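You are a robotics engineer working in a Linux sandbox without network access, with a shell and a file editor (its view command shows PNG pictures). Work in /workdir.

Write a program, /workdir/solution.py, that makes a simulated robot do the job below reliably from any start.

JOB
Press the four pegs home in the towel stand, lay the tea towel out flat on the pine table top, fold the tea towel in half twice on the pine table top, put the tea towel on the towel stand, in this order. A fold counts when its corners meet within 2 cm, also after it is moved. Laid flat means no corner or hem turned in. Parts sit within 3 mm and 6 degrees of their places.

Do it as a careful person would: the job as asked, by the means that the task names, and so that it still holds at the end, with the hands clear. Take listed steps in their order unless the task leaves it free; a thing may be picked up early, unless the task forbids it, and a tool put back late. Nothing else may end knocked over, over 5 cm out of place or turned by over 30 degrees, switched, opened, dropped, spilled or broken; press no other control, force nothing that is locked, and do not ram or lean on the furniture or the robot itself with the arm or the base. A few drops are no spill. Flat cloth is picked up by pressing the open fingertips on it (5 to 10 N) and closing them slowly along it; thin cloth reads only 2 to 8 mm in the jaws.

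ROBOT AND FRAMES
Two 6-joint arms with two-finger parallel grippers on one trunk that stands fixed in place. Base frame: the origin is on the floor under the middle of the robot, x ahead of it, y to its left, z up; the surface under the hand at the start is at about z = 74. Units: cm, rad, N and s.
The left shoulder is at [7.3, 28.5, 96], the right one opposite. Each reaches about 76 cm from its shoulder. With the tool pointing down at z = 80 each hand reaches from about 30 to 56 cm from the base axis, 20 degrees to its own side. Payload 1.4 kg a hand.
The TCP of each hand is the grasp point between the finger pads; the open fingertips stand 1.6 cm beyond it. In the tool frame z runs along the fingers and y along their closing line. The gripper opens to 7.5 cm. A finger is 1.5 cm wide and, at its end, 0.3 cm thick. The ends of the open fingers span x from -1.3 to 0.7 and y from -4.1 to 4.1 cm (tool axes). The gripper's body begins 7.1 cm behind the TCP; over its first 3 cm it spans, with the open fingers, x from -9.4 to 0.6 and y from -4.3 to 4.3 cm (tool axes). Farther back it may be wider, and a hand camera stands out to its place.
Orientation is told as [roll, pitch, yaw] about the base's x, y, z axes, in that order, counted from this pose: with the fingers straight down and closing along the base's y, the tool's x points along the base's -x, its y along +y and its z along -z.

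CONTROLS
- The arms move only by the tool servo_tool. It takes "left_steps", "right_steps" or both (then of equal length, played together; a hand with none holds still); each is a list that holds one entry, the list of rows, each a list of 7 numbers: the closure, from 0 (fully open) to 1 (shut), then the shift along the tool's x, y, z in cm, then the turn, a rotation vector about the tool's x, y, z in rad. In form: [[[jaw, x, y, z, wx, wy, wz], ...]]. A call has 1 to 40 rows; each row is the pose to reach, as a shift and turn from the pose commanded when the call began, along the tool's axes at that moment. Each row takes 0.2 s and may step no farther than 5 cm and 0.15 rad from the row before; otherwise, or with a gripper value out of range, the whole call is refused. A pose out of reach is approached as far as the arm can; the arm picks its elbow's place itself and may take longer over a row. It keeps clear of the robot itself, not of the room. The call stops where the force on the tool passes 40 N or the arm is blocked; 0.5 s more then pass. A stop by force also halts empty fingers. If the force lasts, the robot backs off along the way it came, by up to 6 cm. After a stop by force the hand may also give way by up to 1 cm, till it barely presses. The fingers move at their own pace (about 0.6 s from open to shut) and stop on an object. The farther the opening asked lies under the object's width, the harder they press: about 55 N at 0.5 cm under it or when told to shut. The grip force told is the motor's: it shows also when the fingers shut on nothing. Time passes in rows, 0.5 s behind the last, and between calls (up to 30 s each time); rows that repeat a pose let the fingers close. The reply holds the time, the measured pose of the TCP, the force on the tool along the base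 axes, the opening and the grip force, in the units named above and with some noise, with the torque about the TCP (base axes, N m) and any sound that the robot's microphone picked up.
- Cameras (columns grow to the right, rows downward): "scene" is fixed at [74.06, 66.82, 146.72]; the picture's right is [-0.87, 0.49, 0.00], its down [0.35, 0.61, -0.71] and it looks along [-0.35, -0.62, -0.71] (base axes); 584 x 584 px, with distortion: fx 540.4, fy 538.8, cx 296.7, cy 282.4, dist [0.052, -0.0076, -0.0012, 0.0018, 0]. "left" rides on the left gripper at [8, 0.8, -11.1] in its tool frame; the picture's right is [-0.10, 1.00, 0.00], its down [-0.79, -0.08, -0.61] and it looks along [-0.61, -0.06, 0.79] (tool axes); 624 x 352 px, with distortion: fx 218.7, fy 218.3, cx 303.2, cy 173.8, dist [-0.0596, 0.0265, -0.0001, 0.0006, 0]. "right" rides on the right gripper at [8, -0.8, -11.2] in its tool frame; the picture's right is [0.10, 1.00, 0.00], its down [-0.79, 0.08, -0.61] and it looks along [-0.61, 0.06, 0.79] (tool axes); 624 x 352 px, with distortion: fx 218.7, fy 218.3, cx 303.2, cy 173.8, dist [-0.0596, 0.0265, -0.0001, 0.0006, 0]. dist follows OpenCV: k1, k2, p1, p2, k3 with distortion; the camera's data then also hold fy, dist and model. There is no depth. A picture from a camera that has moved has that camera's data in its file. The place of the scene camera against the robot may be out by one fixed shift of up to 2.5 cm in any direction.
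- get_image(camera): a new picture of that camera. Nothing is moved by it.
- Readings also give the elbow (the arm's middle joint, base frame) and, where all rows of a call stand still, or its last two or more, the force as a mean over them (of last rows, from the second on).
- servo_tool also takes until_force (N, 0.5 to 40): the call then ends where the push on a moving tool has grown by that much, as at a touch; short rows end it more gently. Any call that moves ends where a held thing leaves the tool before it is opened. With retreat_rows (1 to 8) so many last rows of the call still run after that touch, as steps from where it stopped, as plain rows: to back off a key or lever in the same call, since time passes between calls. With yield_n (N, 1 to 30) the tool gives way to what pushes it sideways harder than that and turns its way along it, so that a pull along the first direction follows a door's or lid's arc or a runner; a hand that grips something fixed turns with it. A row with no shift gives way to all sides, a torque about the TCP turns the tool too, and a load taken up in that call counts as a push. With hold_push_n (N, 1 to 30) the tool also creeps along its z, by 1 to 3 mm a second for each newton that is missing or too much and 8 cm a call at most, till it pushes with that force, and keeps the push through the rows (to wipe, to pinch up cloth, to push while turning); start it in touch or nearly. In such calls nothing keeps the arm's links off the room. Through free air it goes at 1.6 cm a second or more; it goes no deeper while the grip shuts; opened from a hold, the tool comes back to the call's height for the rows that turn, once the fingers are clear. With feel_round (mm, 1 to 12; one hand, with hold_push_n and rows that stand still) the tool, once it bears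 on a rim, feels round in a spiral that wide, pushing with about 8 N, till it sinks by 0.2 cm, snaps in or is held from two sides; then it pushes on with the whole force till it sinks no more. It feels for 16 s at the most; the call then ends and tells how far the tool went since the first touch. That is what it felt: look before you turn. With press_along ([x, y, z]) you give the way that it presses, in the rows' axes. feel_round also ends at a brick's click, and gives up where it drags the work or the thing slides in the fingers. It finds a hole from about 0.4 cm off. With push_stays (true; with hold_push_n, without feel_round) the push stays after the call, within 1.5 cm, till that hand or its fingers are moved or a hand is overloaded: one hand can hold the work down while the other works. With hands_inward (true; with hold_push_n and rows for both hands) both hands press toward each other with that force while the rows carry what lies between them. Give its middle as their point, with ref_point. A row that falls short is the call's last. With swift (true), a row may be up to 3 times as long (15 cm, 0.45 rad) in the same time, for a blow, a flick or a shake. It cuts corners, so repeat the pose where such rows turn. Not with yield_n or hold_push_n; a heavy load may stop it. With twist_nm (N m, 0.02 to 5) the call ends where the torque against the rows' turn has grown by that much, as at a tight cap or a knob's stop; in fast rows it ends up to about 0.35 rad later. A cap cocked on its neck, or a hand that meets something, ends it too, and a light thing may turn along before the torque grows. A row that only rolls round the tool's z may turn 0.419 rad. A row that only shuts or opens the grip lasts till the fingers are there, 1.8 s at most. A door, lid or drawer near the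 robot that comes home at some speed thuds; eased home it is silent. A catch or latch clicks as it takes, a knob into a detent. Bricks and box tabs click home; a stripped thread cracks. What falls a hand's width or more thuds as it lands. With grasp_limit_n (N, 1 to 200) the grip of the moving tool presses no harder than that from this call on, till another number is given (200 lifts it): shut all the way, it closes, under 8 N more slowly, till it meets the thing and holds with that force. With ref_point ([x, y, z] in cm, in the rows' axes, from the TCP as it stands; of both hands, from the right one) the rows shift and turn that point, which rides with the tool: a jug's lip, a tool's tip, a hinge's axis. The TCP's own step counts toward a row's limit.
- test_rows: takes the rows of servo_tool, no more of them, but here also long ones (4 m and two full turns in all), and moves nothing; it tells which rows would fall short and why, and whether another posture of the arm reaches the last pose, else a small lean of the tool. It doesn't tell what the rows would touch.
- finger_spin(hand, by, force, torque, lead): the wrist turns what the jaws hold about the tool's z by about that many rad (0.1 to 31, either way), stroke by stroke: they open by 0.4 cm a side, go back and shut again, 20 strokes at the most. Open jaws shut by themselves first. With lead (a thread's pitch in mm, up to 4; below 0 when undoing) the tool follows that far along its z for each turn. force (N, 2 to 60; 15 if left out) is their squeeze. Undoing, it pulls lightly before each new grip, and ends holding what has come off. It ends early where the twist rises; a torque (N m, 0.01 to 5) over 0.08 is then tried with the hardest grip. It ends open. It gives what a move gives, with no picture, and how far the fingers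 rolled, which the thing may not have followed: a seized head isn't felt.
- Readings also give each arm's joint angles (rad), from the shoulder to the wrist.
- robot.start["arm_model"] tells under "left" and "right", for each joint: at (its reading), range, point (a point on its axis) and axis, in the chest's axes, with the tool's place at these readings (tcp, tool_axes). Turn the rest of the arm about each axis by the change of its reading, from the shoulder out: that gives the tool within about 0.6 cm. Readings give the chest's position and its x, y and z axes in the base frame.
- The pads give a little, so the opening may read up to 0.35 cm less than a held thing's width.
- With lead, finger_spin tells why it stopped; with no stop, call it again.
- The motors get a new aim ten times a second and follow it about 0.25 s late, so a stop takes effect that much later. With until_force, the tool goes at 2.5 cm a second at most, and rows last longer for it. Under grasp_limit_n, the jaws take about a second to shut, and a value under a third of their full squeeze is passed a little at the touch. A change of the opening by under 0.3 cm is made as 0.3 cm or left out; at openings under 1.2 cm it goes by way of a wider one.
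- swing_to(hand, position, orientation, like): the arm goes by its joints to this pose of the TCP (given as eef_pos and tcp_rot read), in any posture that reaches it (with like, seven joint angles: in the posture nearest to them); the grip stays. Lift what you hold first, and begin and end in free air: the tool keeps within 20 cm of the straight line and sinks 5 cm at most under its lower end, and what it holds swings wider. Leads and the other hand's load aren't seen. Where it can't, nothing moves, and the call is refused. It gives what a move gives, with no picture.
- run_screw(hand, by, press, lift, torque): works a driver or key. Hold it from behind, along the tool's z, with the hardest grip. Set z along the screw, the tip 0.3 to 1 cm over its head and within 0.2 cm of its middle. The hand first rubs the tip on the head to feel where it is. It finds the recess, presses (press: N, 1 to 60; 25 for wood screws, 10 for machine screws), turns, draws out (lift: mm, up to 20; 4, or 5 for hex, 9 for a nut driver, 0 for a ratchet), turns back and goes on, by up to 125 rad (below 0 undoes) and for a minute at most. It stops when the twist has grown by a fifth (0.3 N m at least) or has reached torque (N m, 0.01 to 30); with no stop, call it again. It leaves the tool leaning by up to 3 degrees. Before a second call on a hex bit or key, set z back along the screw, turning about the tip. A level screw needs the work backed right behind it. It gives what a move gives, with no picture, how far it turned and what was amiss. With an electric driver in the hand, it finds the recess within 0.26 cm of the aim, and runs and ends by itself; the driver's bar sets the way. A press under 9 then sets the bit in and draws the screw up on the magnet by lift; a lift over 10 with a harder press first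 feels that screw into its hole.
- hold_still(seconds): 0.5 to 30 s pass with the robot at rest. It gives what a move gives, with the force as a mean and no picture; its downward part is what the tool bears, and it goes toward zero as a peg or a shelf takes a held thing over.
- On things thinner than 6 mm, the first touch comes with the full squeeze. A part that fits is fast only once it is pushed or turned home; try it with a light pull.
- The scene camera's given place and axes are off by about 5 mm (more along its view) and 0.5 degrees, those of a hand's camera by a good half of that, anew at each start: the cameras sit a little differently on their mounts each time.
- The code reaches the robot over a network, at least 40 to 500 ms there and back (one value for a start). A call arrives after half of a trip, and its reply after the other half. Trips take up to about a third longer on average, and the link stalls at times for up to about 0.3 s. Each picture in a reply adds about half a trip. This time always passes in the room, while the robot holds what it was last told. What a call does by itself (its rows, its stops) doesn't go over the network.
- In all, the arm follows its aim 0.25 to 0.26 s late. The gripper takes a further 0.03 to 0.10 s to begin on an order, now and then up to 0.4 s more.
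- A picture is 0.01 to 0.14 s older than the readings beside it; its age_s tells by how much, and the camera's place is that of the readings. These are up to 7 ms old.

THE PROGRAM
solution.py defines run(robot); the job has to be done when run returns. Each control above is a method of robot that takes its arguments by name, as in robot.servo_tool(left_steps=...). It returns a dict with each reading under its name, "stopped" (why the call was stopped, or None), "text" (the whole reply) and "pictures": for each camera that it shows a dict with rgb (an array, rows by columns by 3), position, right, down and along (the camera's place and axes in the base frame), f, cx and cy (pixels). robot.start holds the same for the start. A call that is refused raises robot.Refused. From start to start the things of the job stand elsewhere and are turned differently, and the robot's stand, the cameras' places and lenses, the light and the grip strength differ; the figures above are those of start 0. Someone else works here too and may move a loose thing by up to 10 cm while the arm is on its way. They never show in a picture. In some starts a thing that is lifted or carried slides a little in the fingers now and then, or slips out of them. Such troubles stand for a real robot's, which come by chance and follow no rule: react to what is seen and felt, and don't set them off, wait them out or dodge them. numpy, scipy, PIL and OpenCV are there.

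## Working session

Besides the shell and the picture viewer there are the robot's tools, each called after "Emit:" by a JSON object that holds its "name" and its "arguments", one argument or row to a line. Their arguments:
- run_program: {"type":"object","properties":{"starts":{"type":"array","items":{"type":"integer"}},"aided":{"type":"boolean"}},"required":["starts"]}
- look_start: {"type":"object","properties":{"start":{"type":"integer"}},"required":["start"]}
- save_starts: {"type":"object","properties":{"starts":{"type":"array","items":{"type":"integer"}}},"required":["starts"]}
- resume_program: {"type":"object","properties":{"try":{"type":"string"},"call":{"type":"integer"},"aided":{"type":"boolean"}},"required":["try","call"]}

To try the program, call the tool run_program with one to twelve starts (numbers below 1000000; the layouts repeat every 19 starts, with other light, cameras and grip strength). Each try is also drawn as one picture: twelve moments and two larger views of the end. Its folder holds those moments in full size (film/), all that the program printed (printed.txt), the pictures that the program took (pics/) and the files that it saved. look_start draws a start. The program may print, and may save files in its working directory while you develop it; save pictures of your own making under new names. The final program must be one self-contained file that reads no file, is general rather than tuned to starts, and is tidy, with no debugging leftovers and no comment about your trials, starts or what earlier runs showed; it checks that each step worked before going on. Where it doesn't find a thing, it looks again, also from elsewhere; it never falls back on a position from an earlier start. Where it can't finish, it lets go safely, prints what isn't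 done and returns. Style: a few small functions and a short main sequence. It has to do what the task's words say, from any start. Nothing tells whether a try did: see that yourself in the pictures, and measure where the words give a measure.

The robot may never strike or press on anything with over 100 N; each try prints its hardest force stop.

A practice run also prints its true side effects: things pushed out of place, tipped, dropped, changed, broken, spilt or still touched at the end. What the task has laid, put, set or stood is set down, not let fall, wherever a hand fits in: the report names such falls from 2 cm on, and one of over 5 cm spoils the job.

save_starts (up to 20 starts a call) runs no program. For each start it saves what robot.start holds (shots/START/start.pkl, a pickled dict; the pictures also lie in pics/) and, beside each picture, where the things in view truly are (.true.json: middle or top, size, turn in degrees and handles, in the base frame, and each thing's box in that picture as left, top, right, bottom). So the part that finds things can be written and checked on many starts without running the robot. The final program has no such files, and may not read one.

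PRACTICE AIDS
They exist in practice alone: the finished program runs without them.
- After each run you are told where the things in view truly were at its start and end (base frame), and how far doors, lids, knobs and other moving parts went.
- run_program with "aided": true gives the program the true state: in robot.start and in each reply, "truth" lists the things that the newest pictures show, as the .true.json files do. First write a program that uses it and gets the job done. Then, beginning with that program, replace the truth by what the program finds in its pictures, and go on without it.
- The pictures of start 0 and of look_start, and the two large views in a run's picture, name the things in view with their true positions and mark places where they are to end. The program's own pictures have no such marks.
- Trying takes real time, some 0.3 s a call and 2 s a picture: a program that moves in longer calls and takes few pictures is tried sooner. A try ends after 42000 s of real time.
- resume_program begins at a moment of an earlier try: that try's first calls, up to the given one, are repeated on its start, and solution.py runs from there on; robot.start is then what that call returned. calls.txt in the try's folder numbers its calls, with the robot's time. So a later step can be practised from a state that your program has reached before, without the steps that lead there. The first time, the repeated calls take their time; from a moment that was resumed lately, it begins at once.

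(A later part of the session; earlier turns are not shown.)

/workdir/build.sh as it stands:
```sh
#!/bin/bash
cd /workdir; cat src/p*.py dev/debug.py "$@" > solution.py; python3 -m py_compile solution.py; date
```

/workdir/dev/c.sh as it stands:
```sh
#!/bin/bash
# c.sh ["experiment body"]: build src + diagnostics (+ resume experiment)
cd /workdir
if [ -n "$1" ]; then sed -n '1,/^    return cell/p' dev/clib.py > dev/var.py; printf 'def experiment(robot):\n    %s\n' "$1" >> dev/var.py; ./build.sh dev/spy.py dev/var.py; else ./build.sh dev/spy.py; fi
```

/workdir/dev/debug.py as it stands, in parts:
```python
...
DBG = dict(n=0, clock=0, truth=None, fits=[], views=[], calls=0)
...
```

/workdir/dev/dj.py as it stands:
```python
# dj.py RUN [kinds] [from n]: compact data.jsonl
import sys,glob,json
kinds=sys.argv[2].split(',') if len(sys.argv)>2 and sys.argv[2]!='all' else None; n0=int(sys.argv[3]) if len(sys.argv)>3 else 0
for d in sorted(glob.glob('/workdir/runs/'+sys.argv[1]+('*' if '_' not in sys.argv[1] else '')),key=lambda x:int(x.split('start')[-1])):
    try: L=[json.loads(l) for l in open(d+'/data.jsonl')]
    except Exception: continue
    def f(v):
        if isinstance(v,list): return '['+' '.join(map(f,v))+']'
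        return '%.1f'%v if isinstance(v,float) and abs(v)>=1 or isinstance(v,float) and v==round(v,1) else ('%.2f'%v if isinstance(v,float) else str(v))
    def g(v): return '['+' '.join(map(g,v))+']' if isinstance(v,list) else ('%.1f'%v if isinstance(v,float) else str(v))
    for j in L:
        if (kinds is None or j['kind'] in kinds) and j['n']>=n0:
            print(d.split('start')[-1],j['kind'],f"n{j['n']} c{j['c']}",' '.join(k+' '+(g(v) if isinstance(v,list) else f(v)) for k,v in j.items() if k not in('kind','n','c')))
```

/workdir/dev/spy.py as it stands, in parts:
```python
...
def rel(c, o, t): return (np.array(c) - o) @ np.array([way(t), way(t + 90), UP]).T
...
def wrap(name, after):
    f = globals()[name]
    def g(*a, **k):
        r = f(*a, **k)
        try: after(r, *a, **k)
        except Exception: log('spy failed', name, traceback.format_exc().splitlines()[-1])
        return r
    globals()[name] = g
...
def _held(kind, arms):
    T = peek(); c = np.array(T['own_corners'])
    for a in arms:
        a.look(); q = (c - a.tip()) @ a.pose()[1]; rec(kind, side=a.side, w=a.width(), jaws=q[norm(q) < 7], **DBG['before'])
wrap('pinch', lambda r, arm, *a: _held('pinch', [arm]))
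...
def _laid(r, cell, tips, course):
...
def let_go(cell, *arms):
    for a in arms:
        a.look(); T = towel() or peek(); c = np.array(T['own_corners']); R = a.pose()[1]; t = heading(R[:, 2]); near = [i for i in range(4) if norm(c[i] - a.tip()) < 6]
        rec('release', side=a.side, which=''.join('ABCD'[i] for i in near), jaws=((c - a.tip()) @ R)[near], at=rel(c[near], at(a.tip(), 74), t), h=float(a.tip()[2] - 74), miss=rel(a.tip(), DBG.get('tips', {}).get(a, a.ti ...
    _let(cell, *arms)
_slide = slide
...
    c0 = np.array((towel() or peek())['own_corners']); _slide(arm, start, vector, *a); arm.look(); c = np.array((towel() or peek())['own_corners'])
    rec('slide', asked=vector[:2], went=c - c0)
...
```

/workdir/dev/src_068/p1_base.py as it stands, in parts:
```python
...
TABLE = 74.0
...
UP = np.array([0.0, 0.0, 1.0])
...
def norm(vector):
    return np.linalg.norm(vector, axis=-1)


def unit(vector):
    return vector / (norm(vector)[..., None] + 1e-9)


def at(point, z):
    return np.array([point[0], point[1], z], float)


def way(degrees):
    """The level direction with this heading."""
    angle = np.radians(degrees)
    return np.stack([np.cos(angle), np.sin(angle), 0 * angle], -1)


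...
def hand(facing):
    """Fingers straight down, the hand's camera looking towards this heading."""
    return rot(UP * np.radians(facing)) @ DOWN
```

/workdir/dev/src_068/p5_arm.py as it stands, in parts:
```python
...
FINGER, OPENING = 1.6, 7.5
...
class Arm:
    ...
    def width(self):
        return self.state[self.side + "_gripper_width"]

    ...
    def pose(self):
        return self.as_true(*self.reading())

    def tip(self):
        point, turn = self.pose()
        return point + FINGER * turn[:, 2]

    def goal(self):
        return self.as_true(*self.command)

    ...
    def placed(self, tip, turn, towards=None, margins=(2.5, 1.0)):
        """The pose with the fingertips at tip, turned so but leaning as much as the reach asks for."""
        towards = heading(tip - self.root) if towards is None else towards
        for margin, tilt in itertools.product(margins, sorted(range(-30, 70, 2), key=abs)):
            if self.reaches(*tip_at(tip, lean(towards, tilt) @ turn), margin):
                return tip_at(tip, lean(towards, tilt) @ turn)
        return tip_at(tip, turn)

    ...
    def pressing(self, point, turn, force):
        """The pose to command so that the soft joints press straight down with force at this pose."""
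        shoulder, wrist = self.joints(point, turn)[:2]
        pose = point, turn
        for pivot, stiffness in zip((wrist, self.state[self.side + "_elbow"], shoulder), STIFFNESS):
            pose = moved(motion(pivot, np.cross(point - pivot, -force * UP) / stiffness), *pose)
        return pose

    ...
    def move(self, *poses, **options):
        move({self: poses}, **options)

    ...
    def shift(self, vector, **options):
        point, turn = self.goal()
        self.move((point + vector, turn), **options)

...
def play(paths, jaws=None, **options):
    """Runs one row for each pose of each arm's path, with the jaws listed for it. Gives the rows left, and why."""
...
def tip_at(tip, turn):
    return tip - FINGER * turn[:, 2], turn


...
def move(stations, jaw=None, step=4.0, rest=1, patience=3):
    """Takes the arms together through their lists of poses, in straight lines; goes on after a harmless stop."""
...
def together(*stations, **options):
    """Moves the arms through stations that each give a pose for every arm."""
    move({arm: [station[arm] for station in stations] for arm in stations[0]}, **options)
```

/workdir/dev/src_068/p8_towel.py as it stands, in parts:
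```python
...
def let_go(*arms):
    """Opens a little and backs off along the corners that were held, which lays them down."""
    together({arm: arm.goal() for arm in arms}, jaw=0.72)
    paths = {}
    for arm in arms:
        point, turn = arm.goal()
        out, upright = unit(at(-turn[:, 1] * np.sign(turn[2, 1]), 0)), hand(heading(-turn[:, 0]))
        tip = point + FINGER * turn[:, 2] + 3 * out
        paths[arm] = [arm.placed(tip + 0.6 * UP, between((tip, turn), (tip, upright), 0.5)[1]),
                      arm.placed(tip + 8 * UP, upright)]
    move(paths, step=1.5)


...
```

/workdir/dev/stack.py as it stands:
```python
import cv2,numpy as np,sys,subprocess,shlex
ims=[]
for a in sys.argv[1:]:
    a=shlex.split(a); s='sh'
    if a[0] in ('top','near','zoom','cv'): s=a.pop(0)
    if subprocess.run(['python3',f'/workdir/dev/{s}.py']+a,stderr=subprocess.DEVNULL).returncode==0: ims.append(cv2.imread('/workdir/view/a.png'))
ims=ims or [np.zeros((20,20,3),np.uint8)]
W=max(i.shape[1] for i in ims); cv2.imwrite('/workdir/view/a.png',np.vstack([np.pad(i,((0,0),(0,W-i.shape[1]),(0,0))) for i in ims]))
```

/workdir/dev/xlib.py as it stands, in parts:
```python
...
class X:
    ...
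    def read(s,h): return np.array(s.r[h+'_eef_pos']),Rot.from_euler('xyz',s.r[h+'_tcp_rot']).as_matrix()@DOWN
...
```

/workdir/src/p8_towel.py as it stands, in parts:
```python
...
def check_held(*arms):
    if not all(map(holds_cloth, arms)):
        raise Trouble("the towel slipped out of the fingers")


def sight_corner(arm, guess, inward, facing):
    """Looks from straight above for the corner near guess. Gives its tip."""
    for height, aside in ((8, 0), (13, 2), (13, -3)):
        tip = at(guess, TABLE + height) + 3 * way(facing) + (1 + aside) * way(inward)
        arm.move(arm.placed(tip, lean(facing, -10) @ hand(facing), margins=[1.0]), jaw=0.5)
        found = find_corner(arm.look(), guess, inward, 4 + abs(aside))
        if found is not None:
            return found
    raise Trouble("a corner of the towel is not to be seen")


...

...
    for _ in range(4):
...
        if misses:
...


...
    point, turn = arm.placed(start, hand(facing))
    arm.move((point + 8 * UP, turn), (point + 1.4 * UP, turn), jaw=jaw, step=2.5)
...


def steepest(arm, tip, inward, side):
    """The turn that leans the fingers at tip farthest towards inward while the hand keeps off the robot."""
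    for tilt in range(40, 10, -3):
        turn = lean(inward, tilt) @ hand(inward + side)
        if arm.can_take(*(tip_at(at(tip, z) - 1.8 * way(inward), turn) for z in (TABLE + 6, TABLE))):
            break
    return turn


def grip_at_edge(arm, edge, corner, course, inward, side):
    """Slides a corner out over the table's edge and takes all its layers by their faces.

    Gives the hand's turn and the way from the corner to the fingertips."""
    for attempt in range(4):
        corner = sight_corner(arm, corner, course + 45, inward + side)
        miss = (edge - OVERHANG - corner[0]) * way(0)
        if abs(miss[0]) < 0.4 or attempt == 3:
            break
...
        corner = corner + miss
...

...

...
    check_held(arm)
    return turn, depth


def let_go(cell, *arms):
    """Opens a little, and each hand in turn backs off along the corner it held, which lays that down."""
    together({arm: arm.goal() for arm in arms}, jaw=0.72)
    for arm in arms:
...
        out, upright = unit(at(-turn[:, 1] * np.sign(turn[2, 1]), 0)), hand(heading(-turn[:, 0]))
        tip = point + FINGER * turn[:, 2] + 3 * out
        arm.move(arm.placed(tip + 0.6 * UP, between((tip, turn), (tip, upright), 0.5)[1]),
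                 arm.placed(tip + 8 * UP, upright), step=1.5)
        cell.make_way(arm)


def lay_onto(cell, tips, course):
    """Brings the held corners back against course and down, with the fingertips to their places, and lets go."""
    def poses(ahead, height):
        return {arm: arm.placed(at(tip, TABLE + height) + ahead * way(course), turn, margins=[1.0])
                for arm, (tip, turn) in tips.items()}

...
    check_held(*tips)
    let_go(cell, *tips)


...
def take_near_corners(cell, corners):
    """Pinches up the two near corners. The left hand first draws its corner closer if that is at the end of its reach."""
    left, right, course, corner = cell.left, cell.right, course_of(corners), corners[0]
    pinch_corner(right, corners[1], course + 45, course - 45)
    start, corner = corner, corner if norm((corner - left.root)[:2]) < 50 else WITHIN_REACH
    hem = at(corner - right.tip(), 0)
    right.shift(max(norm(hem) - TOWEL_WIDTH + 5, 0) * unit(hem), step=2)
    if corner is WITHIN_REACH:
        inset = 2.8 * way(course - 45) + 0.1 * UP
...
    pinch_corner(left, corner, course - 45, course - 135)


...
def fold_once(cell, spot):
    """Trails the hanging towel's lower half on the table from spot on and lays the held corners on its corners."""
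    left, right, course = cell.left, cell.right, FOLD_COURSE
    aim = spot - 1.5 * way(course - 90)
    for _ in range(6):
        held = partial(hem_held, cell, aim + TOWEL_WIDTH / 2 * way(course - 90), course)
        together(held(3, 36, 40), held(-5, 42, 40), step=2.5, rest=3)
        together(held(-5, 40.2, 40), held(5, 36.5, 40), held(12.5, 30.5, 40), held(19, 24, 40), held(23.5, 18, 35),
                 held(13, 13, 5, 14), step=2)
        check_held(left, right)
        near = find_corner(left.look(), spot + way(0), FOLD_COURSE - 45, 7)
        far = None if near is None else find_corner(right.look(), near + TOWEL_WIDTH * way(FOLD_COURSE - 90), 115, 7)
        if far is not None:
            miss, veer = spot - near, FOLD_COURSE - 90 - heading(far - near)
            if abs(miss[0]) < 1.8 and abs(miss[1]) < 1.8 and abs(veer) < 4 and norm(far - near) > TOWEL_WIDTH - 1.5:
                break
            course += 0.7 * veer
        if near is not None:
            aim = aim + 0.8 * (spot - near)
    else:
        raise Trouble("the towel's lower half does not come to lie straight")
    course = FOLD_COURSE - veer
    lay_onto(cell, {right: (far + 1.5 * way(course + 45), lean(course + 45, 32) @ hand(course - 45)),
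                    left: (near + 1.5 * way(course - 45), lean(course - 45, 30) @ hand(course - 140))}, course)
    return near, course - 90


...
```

```bash
cd /workdir && d=$(ls -d runs/* | tail -1); python3 dev/dj.py 076 all 0; cat $d/log.txt | cut -c1-200 | grep -v '^    ' | tail -12
```

```text
0 corner n1 c4 which D inward 25 found [32.1 -10.8] true [[0.4 0.6 0.1]]
0 corner n2 c5 which C inward 115 found [65.9 -17.8] true [[0.4 0.5 0.3]]
0 corner n3 c8 which D inward 25 found [28.3 -9.9] true [[0.6 0.6 0.1]]
0 corner n4 c9 which C inward 115 found [60.4 -22.5] true [[0.4 0.4 0.3]]
0 release n5 c12 side right which BC jaws [[0.2 0.1 -1.3] [0.7 -1.8 0.1]] at [[-0.8 0.2 2.3] [-1.3 -0.8 0.2]] h 1.3 lag [0.1 0.5 0.3] t 74 lean 36
0 release n6 c13 side left which AD jaws [[0.6 0.1 0.4] [0.8 -1.9 0.9]] at [[0.3 0.6 1.6] [-1.2 0.7 0.1]] h 1.9 lag [0.1 -1.3 0.9] t 17 lean 30
0 fold1 n7 c19 AD [-1.1 -0.7 1.1] BC [0.1 0.8 1.4] D [28.6 -9.3 0.1] course 68.7
0 corner n8 c21 which AD inward 24 found [28.5 -10.0] true [[-0.0 -0.7 1.2] [0.3 0.6 0.1]]
0 slide n9 c25 asked [-1.9 0.0] went [[-0.4 0.1 -0.2] [-0.1 0.0 -0.1] [-0.1 0.0 0.0] [-0.3 0.1 -0.1]]
0 corner n10 c27 which AD inward 24 found [28.2 -10.0] true [[-0.0 -0.5 1.0] [0.4 0.7 0.0]]
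0 slide n11 c31 asked [-1.6 0.0] went [[-0.5 0.0 -0.1] [-0.4 0.0 0.0] [-0.4 0.0 0.0] [-0.4 -0.1 -0.1]]
0 corner n12 c33 which AD inward 24 found [27.7 -10.0] true [[-0.1 -0.6 0.9] [0.4 0.5 -0.1]]
0 slide n13 c37 asked [-1.1 0.0] went [[-0.1 -0.1 -0.1] [-0.1 -0.1 0.0] [-0.1 0.0 0.0] [-0.2 0.0 0.0]]
0 corner n14 c39 which AD inward 24 found [27.6 -10.0] true [[-0.0 -0.6 0.8] [0.4 0.6 -0.1]]
0 face n17 c49 side right w 0.27 jaws [[0.1 0.1 -2.7] [-1.2 0.2 -1.4]] at [[-0.3 2.5 0.9] [1.0 2.1 0.1]] roll -34.7 tilt 2 open 7.2
0 corner n18 c51 which K inward -56 found [33.3 6.2] true [[-0.6 0.6 0.3]]
0 pinch n21 c58 side left w 0.22 jaws [] at [] roll -2.7 tilt 1 open 3.4
0 corner n22 c62 which BC inward 31 found [31.3 -8.3] true [[-0.4 -0.2 0.1] [-0.4 0.1 0.2]]
0 corner n23 c63 which K inward -59 found [37.5 9.5] true [[-0.8 0.2 0.7]]
0 release n24 c66 side right which ABCD jaws [[0.2 0.1 -2.8] [0.8 4.1 -0.9] [0.5 4.0 -1.0] [-1.1 0.2 -1.4]] at [[-1.7 -0.2 4.0] [-3.9 -0.5 0.1] [-3.9 -0.2 0.2] [-0.9 1.1 2.9]] h 1.8 lag [1.3 1.0 0.8] t 27 lean 36
0 release n25 c67 side left which  jaws [] at [] h 1.5 lag [0.4 -1.5 -0.2] t -60 lean 25
0 fold2 n26 c73 miss [[-0.2 1.3 1.6] [0.1 -0.1 -0.1] [-0.1 0.1 0.1] [-0.4 2.5 0.5]] worst 2.7 S [30.8 -9.1 0.1] course -19.1 rim [[45.9 -13.6] [51.2 5.8] [35.4 10.3] [30.8 -9.2]]
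0 corner n28 c76 which ABCD inward 26 found [30.6 -9.9] true [[1.3 1.7 1.7] [0.5 0.5 0.1] [0.5 0.8 0.2] [2.0 2.7 0.6]]
0 slide n29 c80 asked [-3.9 0.0] went [[-3.3 0.6 0.0] [-3.2 0.7 -0.8] [-3.3 0.7 -0.4] [-3.2 0.6 0.0]]
0 corner n30 c82 which ABCD inward 26 found [27.2 -9.1] true [[1.3 1.5 1.7] [0.6 0.4 -0.7] [0.6 0.8 -0.2] [2.1 2.5 0.6]]
0 face n33 c91 side left w 0.48 jaws [[1.1 0.1 -2.4] [0.7 -0.2 -0.1] [0.6 -0.0 -1.9] [2.3 -0.0 -1.7]] at [[-1.7 -1.5 1.6] [-0.5 -1.9 -0.8] [-0.8 -2.0 -0.3] [-2.8 -0.9 0.5]] roll 36.3 tilt 0 open 7.1
0 release n34 c95 side left which ABCD jaws [[0.8 0.2 -3.1] [0.1 -0.1 -0.9] [0.0 0.0 -2.8] [1.8 0.1 -2.5]] at [[-1.9 0.8 5.3] [-0.7 0.1 3.4] [-1.9 0.0 4.9] [-1.6 1.8 4.7]] h 2.8 lag [-0.0 -0.3 -0.1] t -4 lean 42
0 end n35 c99 miss [[-0.4 0.1 0.8] [1.0 -0.7 -0.5] [-0.9 -0.6 -0.5] [0.3 1.2 0.1]] worst 2.2 centre [-0.4 0.6 0.9] open 0.24
 444.8 c46 p15   !! servo_tool None stopped in row 4 (right hand): the held thing left the tool; the commanded pose is now the measured one
```

```bash
cd /workdir && python3 - <<'E'
def cut(s,a,b,new):
    i=s.index(a); j=s.index(b,i) if b else len(s); return s[:i]+new+s[j:]
s=open('src/p8_towel.py').read()
s=cut(s,"def slide(","def steepest(",'''def settle(tips, axes=(1, 1, 1)):
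    """Pushes the commands on until the fingertips, which the joints' friction holds back, are at their places."""
    for _ in range(4):
        misses = {arm: (tip - arm.tip()) * axes for arm, tip in tips.items()}
        misses = {arm: miss * min(1, 0.8 / norm(miss)) for arm, miss in misses.items() if norm(miss) > 0.25}
        if misses:
            together({arm: (arm.goal()[0] + miss, arm.goal()[1]) for arm, miss in misses.items()})


def slide(arm, start, vector, facing, jaw):
    """Presses the fingertips on the cloth at start and draws all that lies under them along by vector."""
    point, turn = arm.placed(start, hand(facing))
    arm.move((point + 8 * UP, turn), (point + 1.4 * UP, turn), jaw=jaw, step=2.5)
    arm.move(arm.pressing(point, turn, 5), step=0.8)
    end = arm.tip() + vector
    arm.move(arm.pressing(point + vector + 0.5 * unit(vector), turn, 5), step=0.8)
    settle({arm: end}, (1, 1, 0))
    arm.move((arm.pose()[0] + 6 * UP, turn), step=2)


''')
s=s.replace("slide(left, start + inset, corner + inset, course - 45, 1.0)","slide(left, start + inset, corner - start, course - 45, 1.0)")
s=cut(s,"        start = at(corner, TABLE + 0.5) + 8","def let_go(",'''        slide(arm, at(corner, TABLE + 0.5) + 8 * way(course + 45), miss, inward + side, 0.5)
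        corner = corner + miss
    lip = at(corner, TABLE) + (edge - corner[0]) / way(inward)[0] * way(inward)
    turn = steepest(arm, lip, inward, side)
    across = turn[:, 1] * np.sign(turn[2, 1])

    def lower_finger(out, up, jaw=0.0):
        return tip_at(lip - out * way(inward) + up * UP + (1 - jaw) * OPENING / 2 * across, turn)

    low = 0.7 - OPENING * across[2]
    arm.move(lower_finger(4.4, 4), lower_finger(4.4, low), lower_finger(1.0, low), jaw=0.0, step=1.5)
    arm.move(lower_finger(1.0, -1.5), lower_finger(0.6, -0.2), lower_finger(-0.2, 0.8), step=0.8)
    depth, jaws = at(arm.tip() - arm.width() / 2 * across - corner, 0), np.linspace(0, 1, 9)[1:]
    play({arm: [lower_finger(-0.2, 0.8, jaw) for jaw in (*jaws, 1)]}, {arm: jaws})
    arm.move(lower_finger(-0.2, 1.3, 1), jaw=1.0)
    check_held(arm)
    return turn, depth


''')
s=s.replace("""        point, turn = arm.goal()
        out, upright""","""        point, turn = arm.pose()[0], arm.goal()[1]
        out, upright""")
s=cut(s,"    together(poses(6, 6.5), poses(2.5, 3.2), step=1.5)","    check_held(*tips)",'''    together(poses(6, 6.5), poses(2.8, 3.2), poses(0.4, 1.4), step=1.5)
    settle({arm: at(tip, TABLE + 1.4) for arm, (tip, _) in tips.items()})
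''')
open('src/p8_towel.py','w').write(s)
s=open('dev/spy.py').read()
s=s.replace("def slide(arm, start, end, *a):","def slide(arm, start, vector, *a):").replace("_slide(arm, start, end, *a)","_slide(arm, start, vector, *a)").replace("asked=(end - start)[:2]","asked=vector[:2]")
s=s.replace("lag=rel(a.pose()[0], a.goal()[0], t)","miss=rel(a.tip(), DBG.get('tips', {}).get(a, a.tip()), t)")
s+='''_settle = settle
def settle(tips, *a): DBG['tips'] = tips; _settle(tips, *a)
'''
s=s.replace("wrap('pinch', lambda r, arm, *a: _held('pinch', [arm])); wrap('grip_at_edge', lambda r, arm, *a: _held('face', [arm]))","""wrap('pinch', lambda r, arm, *a: _held('pinch', [arm]))
def _face(r, arm, edge, corner, course, inward, side):
    DBG['before'] = dict(depth=rel(r[1], 0, inward)[:2], lean=round(float(np.degrees(np.arccos(-r[0][2, 2]))))); _held('face', [arm])
wrap('grip_at_edge', _face)""")
open('dev/spy.py','w').write(s)
E
dev/c.sh "cell = resumed(robot, 0); spot = np.array([29.45, -9.5, 74]); put_on_stand(cell, spot, *fold_again(cell, spot, *fold_once(cell, spot)))"
```

```text
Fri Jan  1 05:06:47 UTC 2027
```

Emit:
{"name": "resume_program", "arguments": {
  "try": "071_start0",
  "call": 242,
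  "aided": true
}}

```text
start 0: the program ran to its end; ended at 435 s after 47 calls; force stops 1, the hardest at 42 N; side effects: tea towel is still touched; picture: runs/077_start0/film.png
truly, at the start (base frame, cm): towel stand middle [47.8, 27.0, 74.8], turned -93.0 degrees; pine peg middle [35.9, -19.9, 77.4], turned -88.0 degrees; pine peg middle [36.2, -25.0, 77.4], turned -88.0 degrees; pine peg middle [36.4, -30.2, 77.4], turned -88.0 degrees; pine peg middle [36.6, -35.4, 77.4], turned -88.0 degrees; tea towel middle [58.4, -30.1, 75.2], its own corners [[44.1, -16.2, 74.1], [46.0, -40.5, 74.1], [71.2, -42.8, 74.1], [70.9, -19.5, 74.1]], 48% lying open; pine table top top [69.5, 40.0, 74.0], turned -90.0 degrees; towel stand top [47.8, 27.0, 75.7], turned -93.0 degrees; peg tray middle [36.3, -27.6, 74.6], turned -88.0 degrees
truly, at the end (base frame, cm): towel stand middle [47.9, 27.0, 74.8], turned -94.0 degrees; pine peg middle [59.3, 14.1, 77.5], turned -38.0 degrees; pine peg middle [34.9, 15.6, 77.5], turned -42.0 degrees; pine peg middle [60.8, 38.5, 77.5], turned 0.0 degrees; pine peg middle [36.4, 40.0, 77.5], turned 28.0 degrees; tea towel middle [47.7, -6.5, 74.3], its own corners [[29.3, -8.4, 74.2], [57.3, -21.9, 75.4], [58.5, -22.0, 74.2], [29.6, -7.8, 74.1]], 51% lying open; pine table top top [69.5, 40.0, 74.0], turned -90.0 degrees; towel stand top [47.9, 27.0, 75.7], turned -94.0 degrees; peg tray middle [36.3, -27.7, 74.6], turned -88.0 degrees
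<run_path>.Trouble: stopped in row 3 (right hand): the arm was blocked (hand on something outside); the commanded pose is now the measured one
real s 174
```

```bash
cd /workdir && d=$(ls -d runs/* | tail -1); python3 dev/dj.py 077 all 3; cat $d/log.txt | cut -c1-200 | grep -v '^    ' | tail -12
```

```text
0 corner n3 c8 which D inward 25 found [28.5 -10.1] true [[0.6 0.6 0.1]]
0 corner n4 c9 which C inward 115 found [60.9 -21.8] true [[0.3 0.4 0.4]]
0 release n5 c16 side right which BC jaws [[0.1 0.1 -1.1] [1.0 -1.7 -0.0]] at [[-0.7 0.1 2.2] [-1.5 -0.6 0.2]] h 1.3 miss [0.1 0.4 -0.1] t 75 lean 37
0 release n6 c17 side left which AD jaws [[0.4 0.2 0.4] [0.4 -1.2 0.8]] at [[0.4 0.4 1.2] [-0.6 0.4 0.1]] h 1.4 miss [0.3 0.4 -0.0] t 20 lean 32
0 fold1 n7 c23 AD [-0.4 0.3 0.4] BC [-0.4 1.2 1.2] D [28.2 -7.9 0.0] course 70.0
0 corner n8 c25 which AD inward 25 found None true [[0.1 2.0 0.4] [0.6 2.1 0.0]]
0 corner n9 c27 which AD inward 25 found None true [[0.1 2.0 0.4] [0.6 2.1 0.0]]
0 corner n10 c29 which AD inward 25 found [27.9 -7.7] true [[-0.3 -0.4 0.4] [0.1 -0.3 0.0]]
0 slide n11 c38 asked [-1.1 -0.0] went [[-0.8 -0.9 0.2] [-0.5 0.2 0.0] [-0.5 0.2 0.0] [-0.8 -0.7 -0.4]]
0 corner n12 c40 which AD inward 25 found [26.6 -8.6] true [[0.1 -0.6 0.6] [0.7 -0.3 -0.4]]
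 435.0 c47 p12   !! servo_tool None stopped in row 3 (right hand): the arm was blocked (hand on something outside); the commanded pose is now the measured one
 435.0 c47 p12 Traceback (most recent call last):
  File "solution.py", line 1192, in run
  File "solution.py", line 1294, in experiment
  File "solution.py", line 1090, in fold_again
  File "solution.py", line 1221, in g
  File "solution.py", line 910, in grip_at_edge
  File "solution.py", line 461, in move
  File "solution.py", line 532, in move
  File "solution.py", line 531, in move
<run_path>.Trouble: stopped in row 3 (right hand): the arm was blocked (hand on something outside); the commanded pose is now the measured one
```

```bash
cd /workdir && sed -n 908,911p runs/077_start0/solution.py; tail -8 runs/077_start0/calls.txt; cat runs/077_start0/printed.txt | cut -c1-300; python3 dev/stack.py "cv 077 8,9,10,12 200 8" "077 8,12 400 full"; python3 - <<'E'
import cv2,numpy as np,glob
a=cv2.imread('/workdir/view/a.png'); a=np.vstack([a[:200],a[285:515]])
f=cv2.imread('/workdir/runs/077_start0/film.png'); print(f.shape)
g=cv2.imread(sorted(glob.glob('/workdir/runs/077_start0/film/*'))[-1]); print(g.shape)
h=g.shape[0]; g=cv2.resize(g[:h//2,g.shape[1]//2-h//4:g.shape[1]//2+h//4],(430,430))
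cv2.imwrite('/workdir/view/a.png',np.hstack([a,g]))
E
```

```text
    low = 0.7 - OPENING * across[2]
    arm.move(lower_finger(4.4, 4), lower_finger(4.4, low), lower_finger(1.0, low), jaw=0.0, step=1.5)
    arm.move(lower_finger(1.0, -1.5), lower_finger(0.6, -0.2), lower_finger(-0.2, 0.8), step=0.8)
282 428.8 s get_image
283 429.1 s test_rows
284 429.3 s test_rows
285 429.5 s test_rows
286 429.7 s test_rows
287 429.9 s test_rows
288 433.2 s servo_tool
289 435.0 s servo_tool
<run_path>.Trouble: stopped in row 3 (right hand): the arm was blocked (hand on something outside); the commanded pose is now the measured one
real s 174
(1000, 1280, 3)
(400, 640, 3)
```

View /workdir/view/a.png

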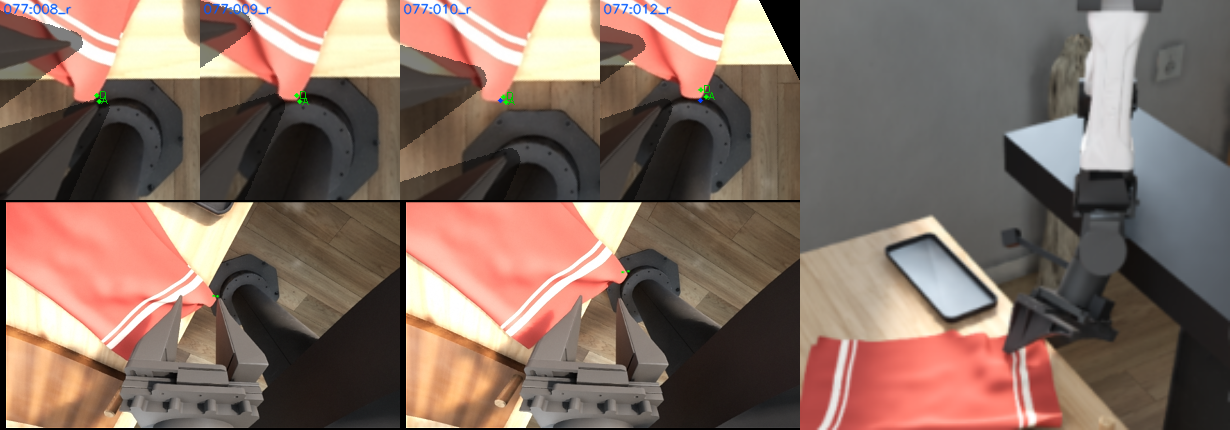

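```bash
cd /workdir && python3 - <<'E'
def cut(s,a,b,new):
    i=s.index(a); j=s.index(b,i) if b else len(s); return s[:i]+new+s[j:]
s=open('src/p8_towel.py').read()
s=s.replace("""    for height, aside in ((8, 0), (13, 2), (13, -3)):
        tip = at(guess, TABLE + height) + 3 * way(facing) + (1 + aside) * way(inward)""","""    for height, ahead, aside in ((8, 4.5, 0), (12, 8, 2), (12, 8, -3)):
        tip = at(guess, TABLE + height) + ahead * way(facing) + (1 + aside) * way(inward)""")
s=s.replace("def settle(tips, axes=(1, 1, 1)):","def settle(tips, axes=(1, 1, 1), steps=4):").replace("""    for _ in range(4):
        misses""","""    for _ in range(steps):
        misses""")
s=cut(s,"    def lower_finger(out, up, jaw=0.0):","    check_held(arm)\n    return turn",'''    def lower_finger(out, up):
        return lip - out * way(inward) + up * UP + OPENING / 2 * across

    low = max(1.5 - OPENING * across[2], -2.3)
    arm.move(tip_at(lower_finger(4.2, 4), turn), tip_at(lower_finger(4.6, low), turn), jaw=0.0, step=1.5)
    for out, up in ((3.2, low), (1.7, low), (1.5, 0.4), (0.1, 0.8)):
        settle({arm: lower_finger(out, up)}, steps=6)
    depth, jaws = at(arm.tip() - OPENING / 2 * across - corner, 0), np.r_[np.linspace(0, 1, 9)[1:], 1]
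    play({arm: [(arm.goal()[0] - jaw * OPENING / 2 * across, turn) for jaw in jaws]}, {arm: jaws})
    arm.shift(0.8 * UP, jaw=1.0)
''')
s=s.replace("poses(6, 6.5), poses(2.8, 3.2), poses(0.4, 1.4), step=1.5)\n    settle({arm: at(tip, TABLE + 1.4)","poses(6, 6.5), poses(3, 3.4), poses(0.8, 1.6), step=1.5)\n    settle({arm: at(tip, TABLE + 1.8)")
open('src/p8_towel.py','w').write(s)
E
dev/c.sh "cell = resumed(robot, 0); spot = np.array([29.45, -9.5, 74]); put_on_stand(cell, spot, *fold_again(cell, spot, *fold_once(cell, spot)))"
```

```text
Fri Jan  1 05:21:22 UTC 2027
```

Emit:
{"name": "resume_program", "arguments": {
  "try": "071_start0",
  "call": 242,
  "aided": true
}}

```text
start 0: the program ran to its end; ended at 427 s after 39 calls; force stops 0; side effects: none; picture: runs/078_start0/film.png
truly, at the start (base frame, cm): towel stand middle [47.8, 27.0, 74.8], turned -93.0 degrees; pine peg middle [35.9, -19.9, 77.4], turned -88.0 degrees; pine peg middle [36.2, -25.0, 77.4], turned -88.0 degrees; pine peg middle [36.4, -30.2, 77.4], turned -88.0 degrees; pine peg middle [36.6, -35.4, 77.4], turned -88.0 degrees; tea towel middle [58.4, -30.1, 75.2], its own corners [[44.1, -16.2, 74.1], [46.0, -40.5, 74.1], [71.2, -42.8, 74.1], [70.9, -19.5, 74.1]], 48% lying open; pine table top top [69.5, 40.0, 74.0], turned -90.0 degrees; towel stand top [47.8, 27.0, 75.7], turned -93.0 degrees; peg tray middle [36.3, -27.6, 74.6], turned -88.0 degrees
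truly, at the end (base frame, cm): towel stand middle [47.9, 27.0, 74.8], turned -94.0 degrees; pine peg middle [59.3, 14.1, 77.5], turned -38.0 degrees; pine peg middle [34.9, 15.6, 77.5], turned -42.0 degrees; pine peg middle [60.8, 38.5, 77.5], turned 0.0 degrees; pine peg middle [36.4, 40.0, 77.5], turned 28.0 degrees; tea towel middle [46.3, -7.7, 74.2], its own corners [[27.0, -10.7, 74.7], [57.2, -22.6, 75.6], [58.4, -22.6, 74.2], [27.1, -9.2, 73.5]], 53% lying open; pine table top top [69.5, 40.0, 74.0], turned -90.0 degrees; towel stand top [47.9, 27.0, 75.7], turned -94.0 degrees; peg tray middle [36.3, -27.7, 74.6], turned -88.0 degrees
TypeError: settle() got an unexpected keyword argument 'steps'. Did you mean 'tips'?
real s 140
```

```bash
cd /workdir && d=$(ls -d runs/* | tail -1); python3 dev/dj.py 078 all 3; cat $d/log.txt | cut -c1-200 | grep -v '^    ' | tail -12
```

```text
0 corner n3 c8 which D inward 25 found [28.2 -10.1] true [[0.6 0.7 0.1]]
0 corner n4 c9 which C inward 115 found [60.3 -22.4] true [[0.3 0.4 0.3]]
0 release n5 c15 side right which BC jaws [[0.1 0.0 -1.1] [1.0 -1.9 0.3]] at [[-0.7 0.1 2.6] [-1.5 -0.6 0.3]] h 1.8 miss [-0.0 0.3 -0.1] t 76 lean 36
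0 release n6 c16 side left which AD jaws [[0.5 0.1 0.4] [0.9 -1.9 0.9]] at [[0.3 0.5 1.6] [-1.2 0.7 0.1]] h 1.9 miss [0.2 -0.2 0.1] t 15 lean 32
0 fold1 n7 c22 AD [-1.2 -0.7 1.3] BC [-0.4 1.1 1.4] D [28.4 -9.1 0.1] course 68.9
0 corner n8 c24 which AD inward 24 found [28.3 -10.0] true [[0.1 -0.6 1.4] [0.4 0.8 0.1]]
0 slide n9 c32 asked [-1.5 -0.0] went [[-1.6 -0.2 -0.7] [-1.2 0.0 0.0] [-1.2 0.0 0.0] [-1.3 -0.1 -0.6]]
0 corner n10 c34 which AD inward 24 found [26.8 -10.2] true [[-0.0 -0.5 0.7] [0.7 0.8 -0.5]]
 426.8 c39 p10 Traceback (most recent call last):
  File "solution.py", line 1193, in run
  File "solution.py", line 1295, in experiment
  File "solution.py", line 1091, in fold_again
  File "solution.py", line 1222, in g
  File "solution.py", line 912, in grip_at_edge
TypeError: settle() got an unexpected keyword argument 'steps'. Did you mean 'tips'?
```

```bash
cd /workdir && python3 - <<'E'
s=open('src/p8_towel.py').read()
s=s.replace("far + 1.5 * way(course + 45)","far + 1.8 * way(course + 30)").replace("near + 1.5 * way(course - 45)","near + 2.4 * way(course - 25)")
open('src/p8_towel.py','w').write(s)
s=open('dev/spy.py').read()
s=s.replace("def settle(tips, *a): DBG['tips'] = tips; _settle(tips, *a)","def settle(tips, *a, **k): DBG['tips'] = tips; _settle(tips, *a, **k)")
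open('dev/spy.py','w').write(s)
E
dev/c.sh "cell = resumed(robot, 0); spot = np.array([29.45, -9.5, 74]); put_on_stand(cell, spot, *fold_again(cell, spot, *fold_once(cell, spot)))"
```

```text
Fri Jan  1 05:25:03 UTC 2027
```

Emit:
{"name": "resume_program", "arguments": {
  "try": "071_start0",
  "call": 242,
  "aided": true
}}

```text
start 0: the program ran to its end; ended at 464 s after 71 calls; force stops 0; side effects: tea towel is still touched; picture: runs/079_start0/film.png
truly, at the start (base frame, cm): towel stand middle [47.8, 27.0, 74.8], turned -93.0 degrees; pine peg middle [35.9, -19.9, 77.4], turned -88.0 degrees; pine peg middle [36.2, -25.0, 77.4], turned -88.0 degrees; pine peg middle [36.4, -30.2, 77.4], turned -88.0 degrees; pine peg middle [36.6, -35.4, 77.4], turned -88.0 degrees; tea towel middle [58.4, -30.1, 75.2], its own corners [[44.1, -16.2, 74.1], [46.0, -40.5, 74.1], [71.2, -42.8, 74.1], [70.9, -19.5, 74.1]], 48% lying open; pine table top top [69.5, 40.0, 74.0], turned -90.0 degrees; towel stand top [47.8, 27.0, 75.7], turned -93.0 degrees; peg tray middle [36.3, -27.6, 74.6], turned -88.0 degrees
truly, at the end (base frame, cm): towel stand middle [47.9, 27.0, 74.8], turned -94.0 degrees; pine peg middle [59.3, 14.1, 77.5], turned -38.0 degrees; pine peg middle [34.9, 15.6, 77.5], turned -42.0 degrees; pine peg middle [60.8, 38.5, 77.5], turned 0.0 degrees; pine peg middle [36.4, 40.0, 77.5], turned 28.0 degrees; tea towel middle [47.5, -6.6, 74.3], its own corners [[29.1, -8.9, 74.3], [57.2, -21.4, 75.2], [59.0, -22.1, 74.3], [29.1, -8.6, 74.1]], 52% lying open; pine table top top [69.5, 40.0, 74.0], turned -90.0 degrees; towel stand top [47.9, 27.0, 75.7], turned -94.0 degrees; peg tray middle [36.3, -27.7, 74.6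], turned -88.0 degrees
<run_path>.Trouble: right hand out of reach, approached as far as the arm can: row 1 (row 1: the arm would meet the robot's body; short by 3.3 cm and 
real s 256
```

```bash
cd /workdir && d=$(ls -d runs/* | tail -1); python3 dev/dj.py 079 all 5; cat $d/log.txt | cut -c1-200 | grep -v '^    ' | tail -12
```

```text
0 release n5 c16 side right which BC jaws [[0.3 0.2 -1.1] [2.3 -2.0 -0.4]] at [[-0.8 0.3 2.8] [-2.6 -0.0 0.4]] h 2.0 miss [0.2 0.3 0.2] t 74 lean 38
0 release n6 c17 side left which AD jaws [[0.4 0.2 0.4] [0.2 -2.5 0.6]] at [[0.4 0.4 1.7] [-1.8 0.1 0.1]] h 1.9 miss [0.2 0.1 0.1] t 19 lean 31
0 fold1 n7 c23 AD [-0.1 -0.5 1.2] BC [0.1 1.9 0.8] D [28.5 -8.5 0.1] course 70.2
0 corner n8 c25 which AD inward 25 found None true [[0.9 0.9 1.3] [0.7 1.3 0.1]]
0 corner n9 c27 which AD inward 25 found [28.5 -8.2] true [[0.1 -0.7 1.3] [-0.1 -0.2 0.1]]
0 slide n10 c36 asked [-1.6 -0.0] went [[-1.0 -0.3 -0.4] [-0.6 0.1 0.0] [-0.6 0.1 0.0] [-0.8 -0.3 -0.2]]
0 corner n11 c38 which AD inward 25 found [27.7 -8.6] true [[-0.1 -0.5 0.9] [-0.1 -0.2 -0.1]]
0 slide n12 c47 asked [-0.9 -0.0] went [[-0.2 -0.3 -0.1] [0.0 0.0 0.0] [0.0 0.1 0.0] [-0.2 -0.4 -0.1]]
0 corner n13 c49 which AD inward 25 found [27.5 -8.9] true [[-0.0 -0.6 0.8] [-0.1 -0.3 -0.2]]
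0 slide n14 c58 asked [-0.6 -0.0] went [[0.0 0.0 0.0] [0.0 0.0 0.0] [0.0 0.0 0.1] [0.1 0.0 0.0]]
0 corner n15 c60 which AD inward 25 found [27.6 -8.9] true [[-0.1 -0.5 0.8] [-0.1 -0.3 -0.2]]
  File "solution.py", line 1091, in fold_again
  File "solution.py", line 1222, in g
  File "solution.py", line 912, in grip_at_edge
  File "solution.py", line 1272, in settle
  File "solution.py", line 868, in settle
  File "solution.py", line 537, in together
  File "solution.py", line 532, in move
  File "solution.py", line 532, in move
  File "solution.py", line 532, in move
  File "solution.py", line 531, in move
<run_path>.Trouble: right hand out of reach, approached as far as the arm can: row 1 (row 1: the arm would meet the robot's body; short by 3.3 cm and 0.105 rad)
```

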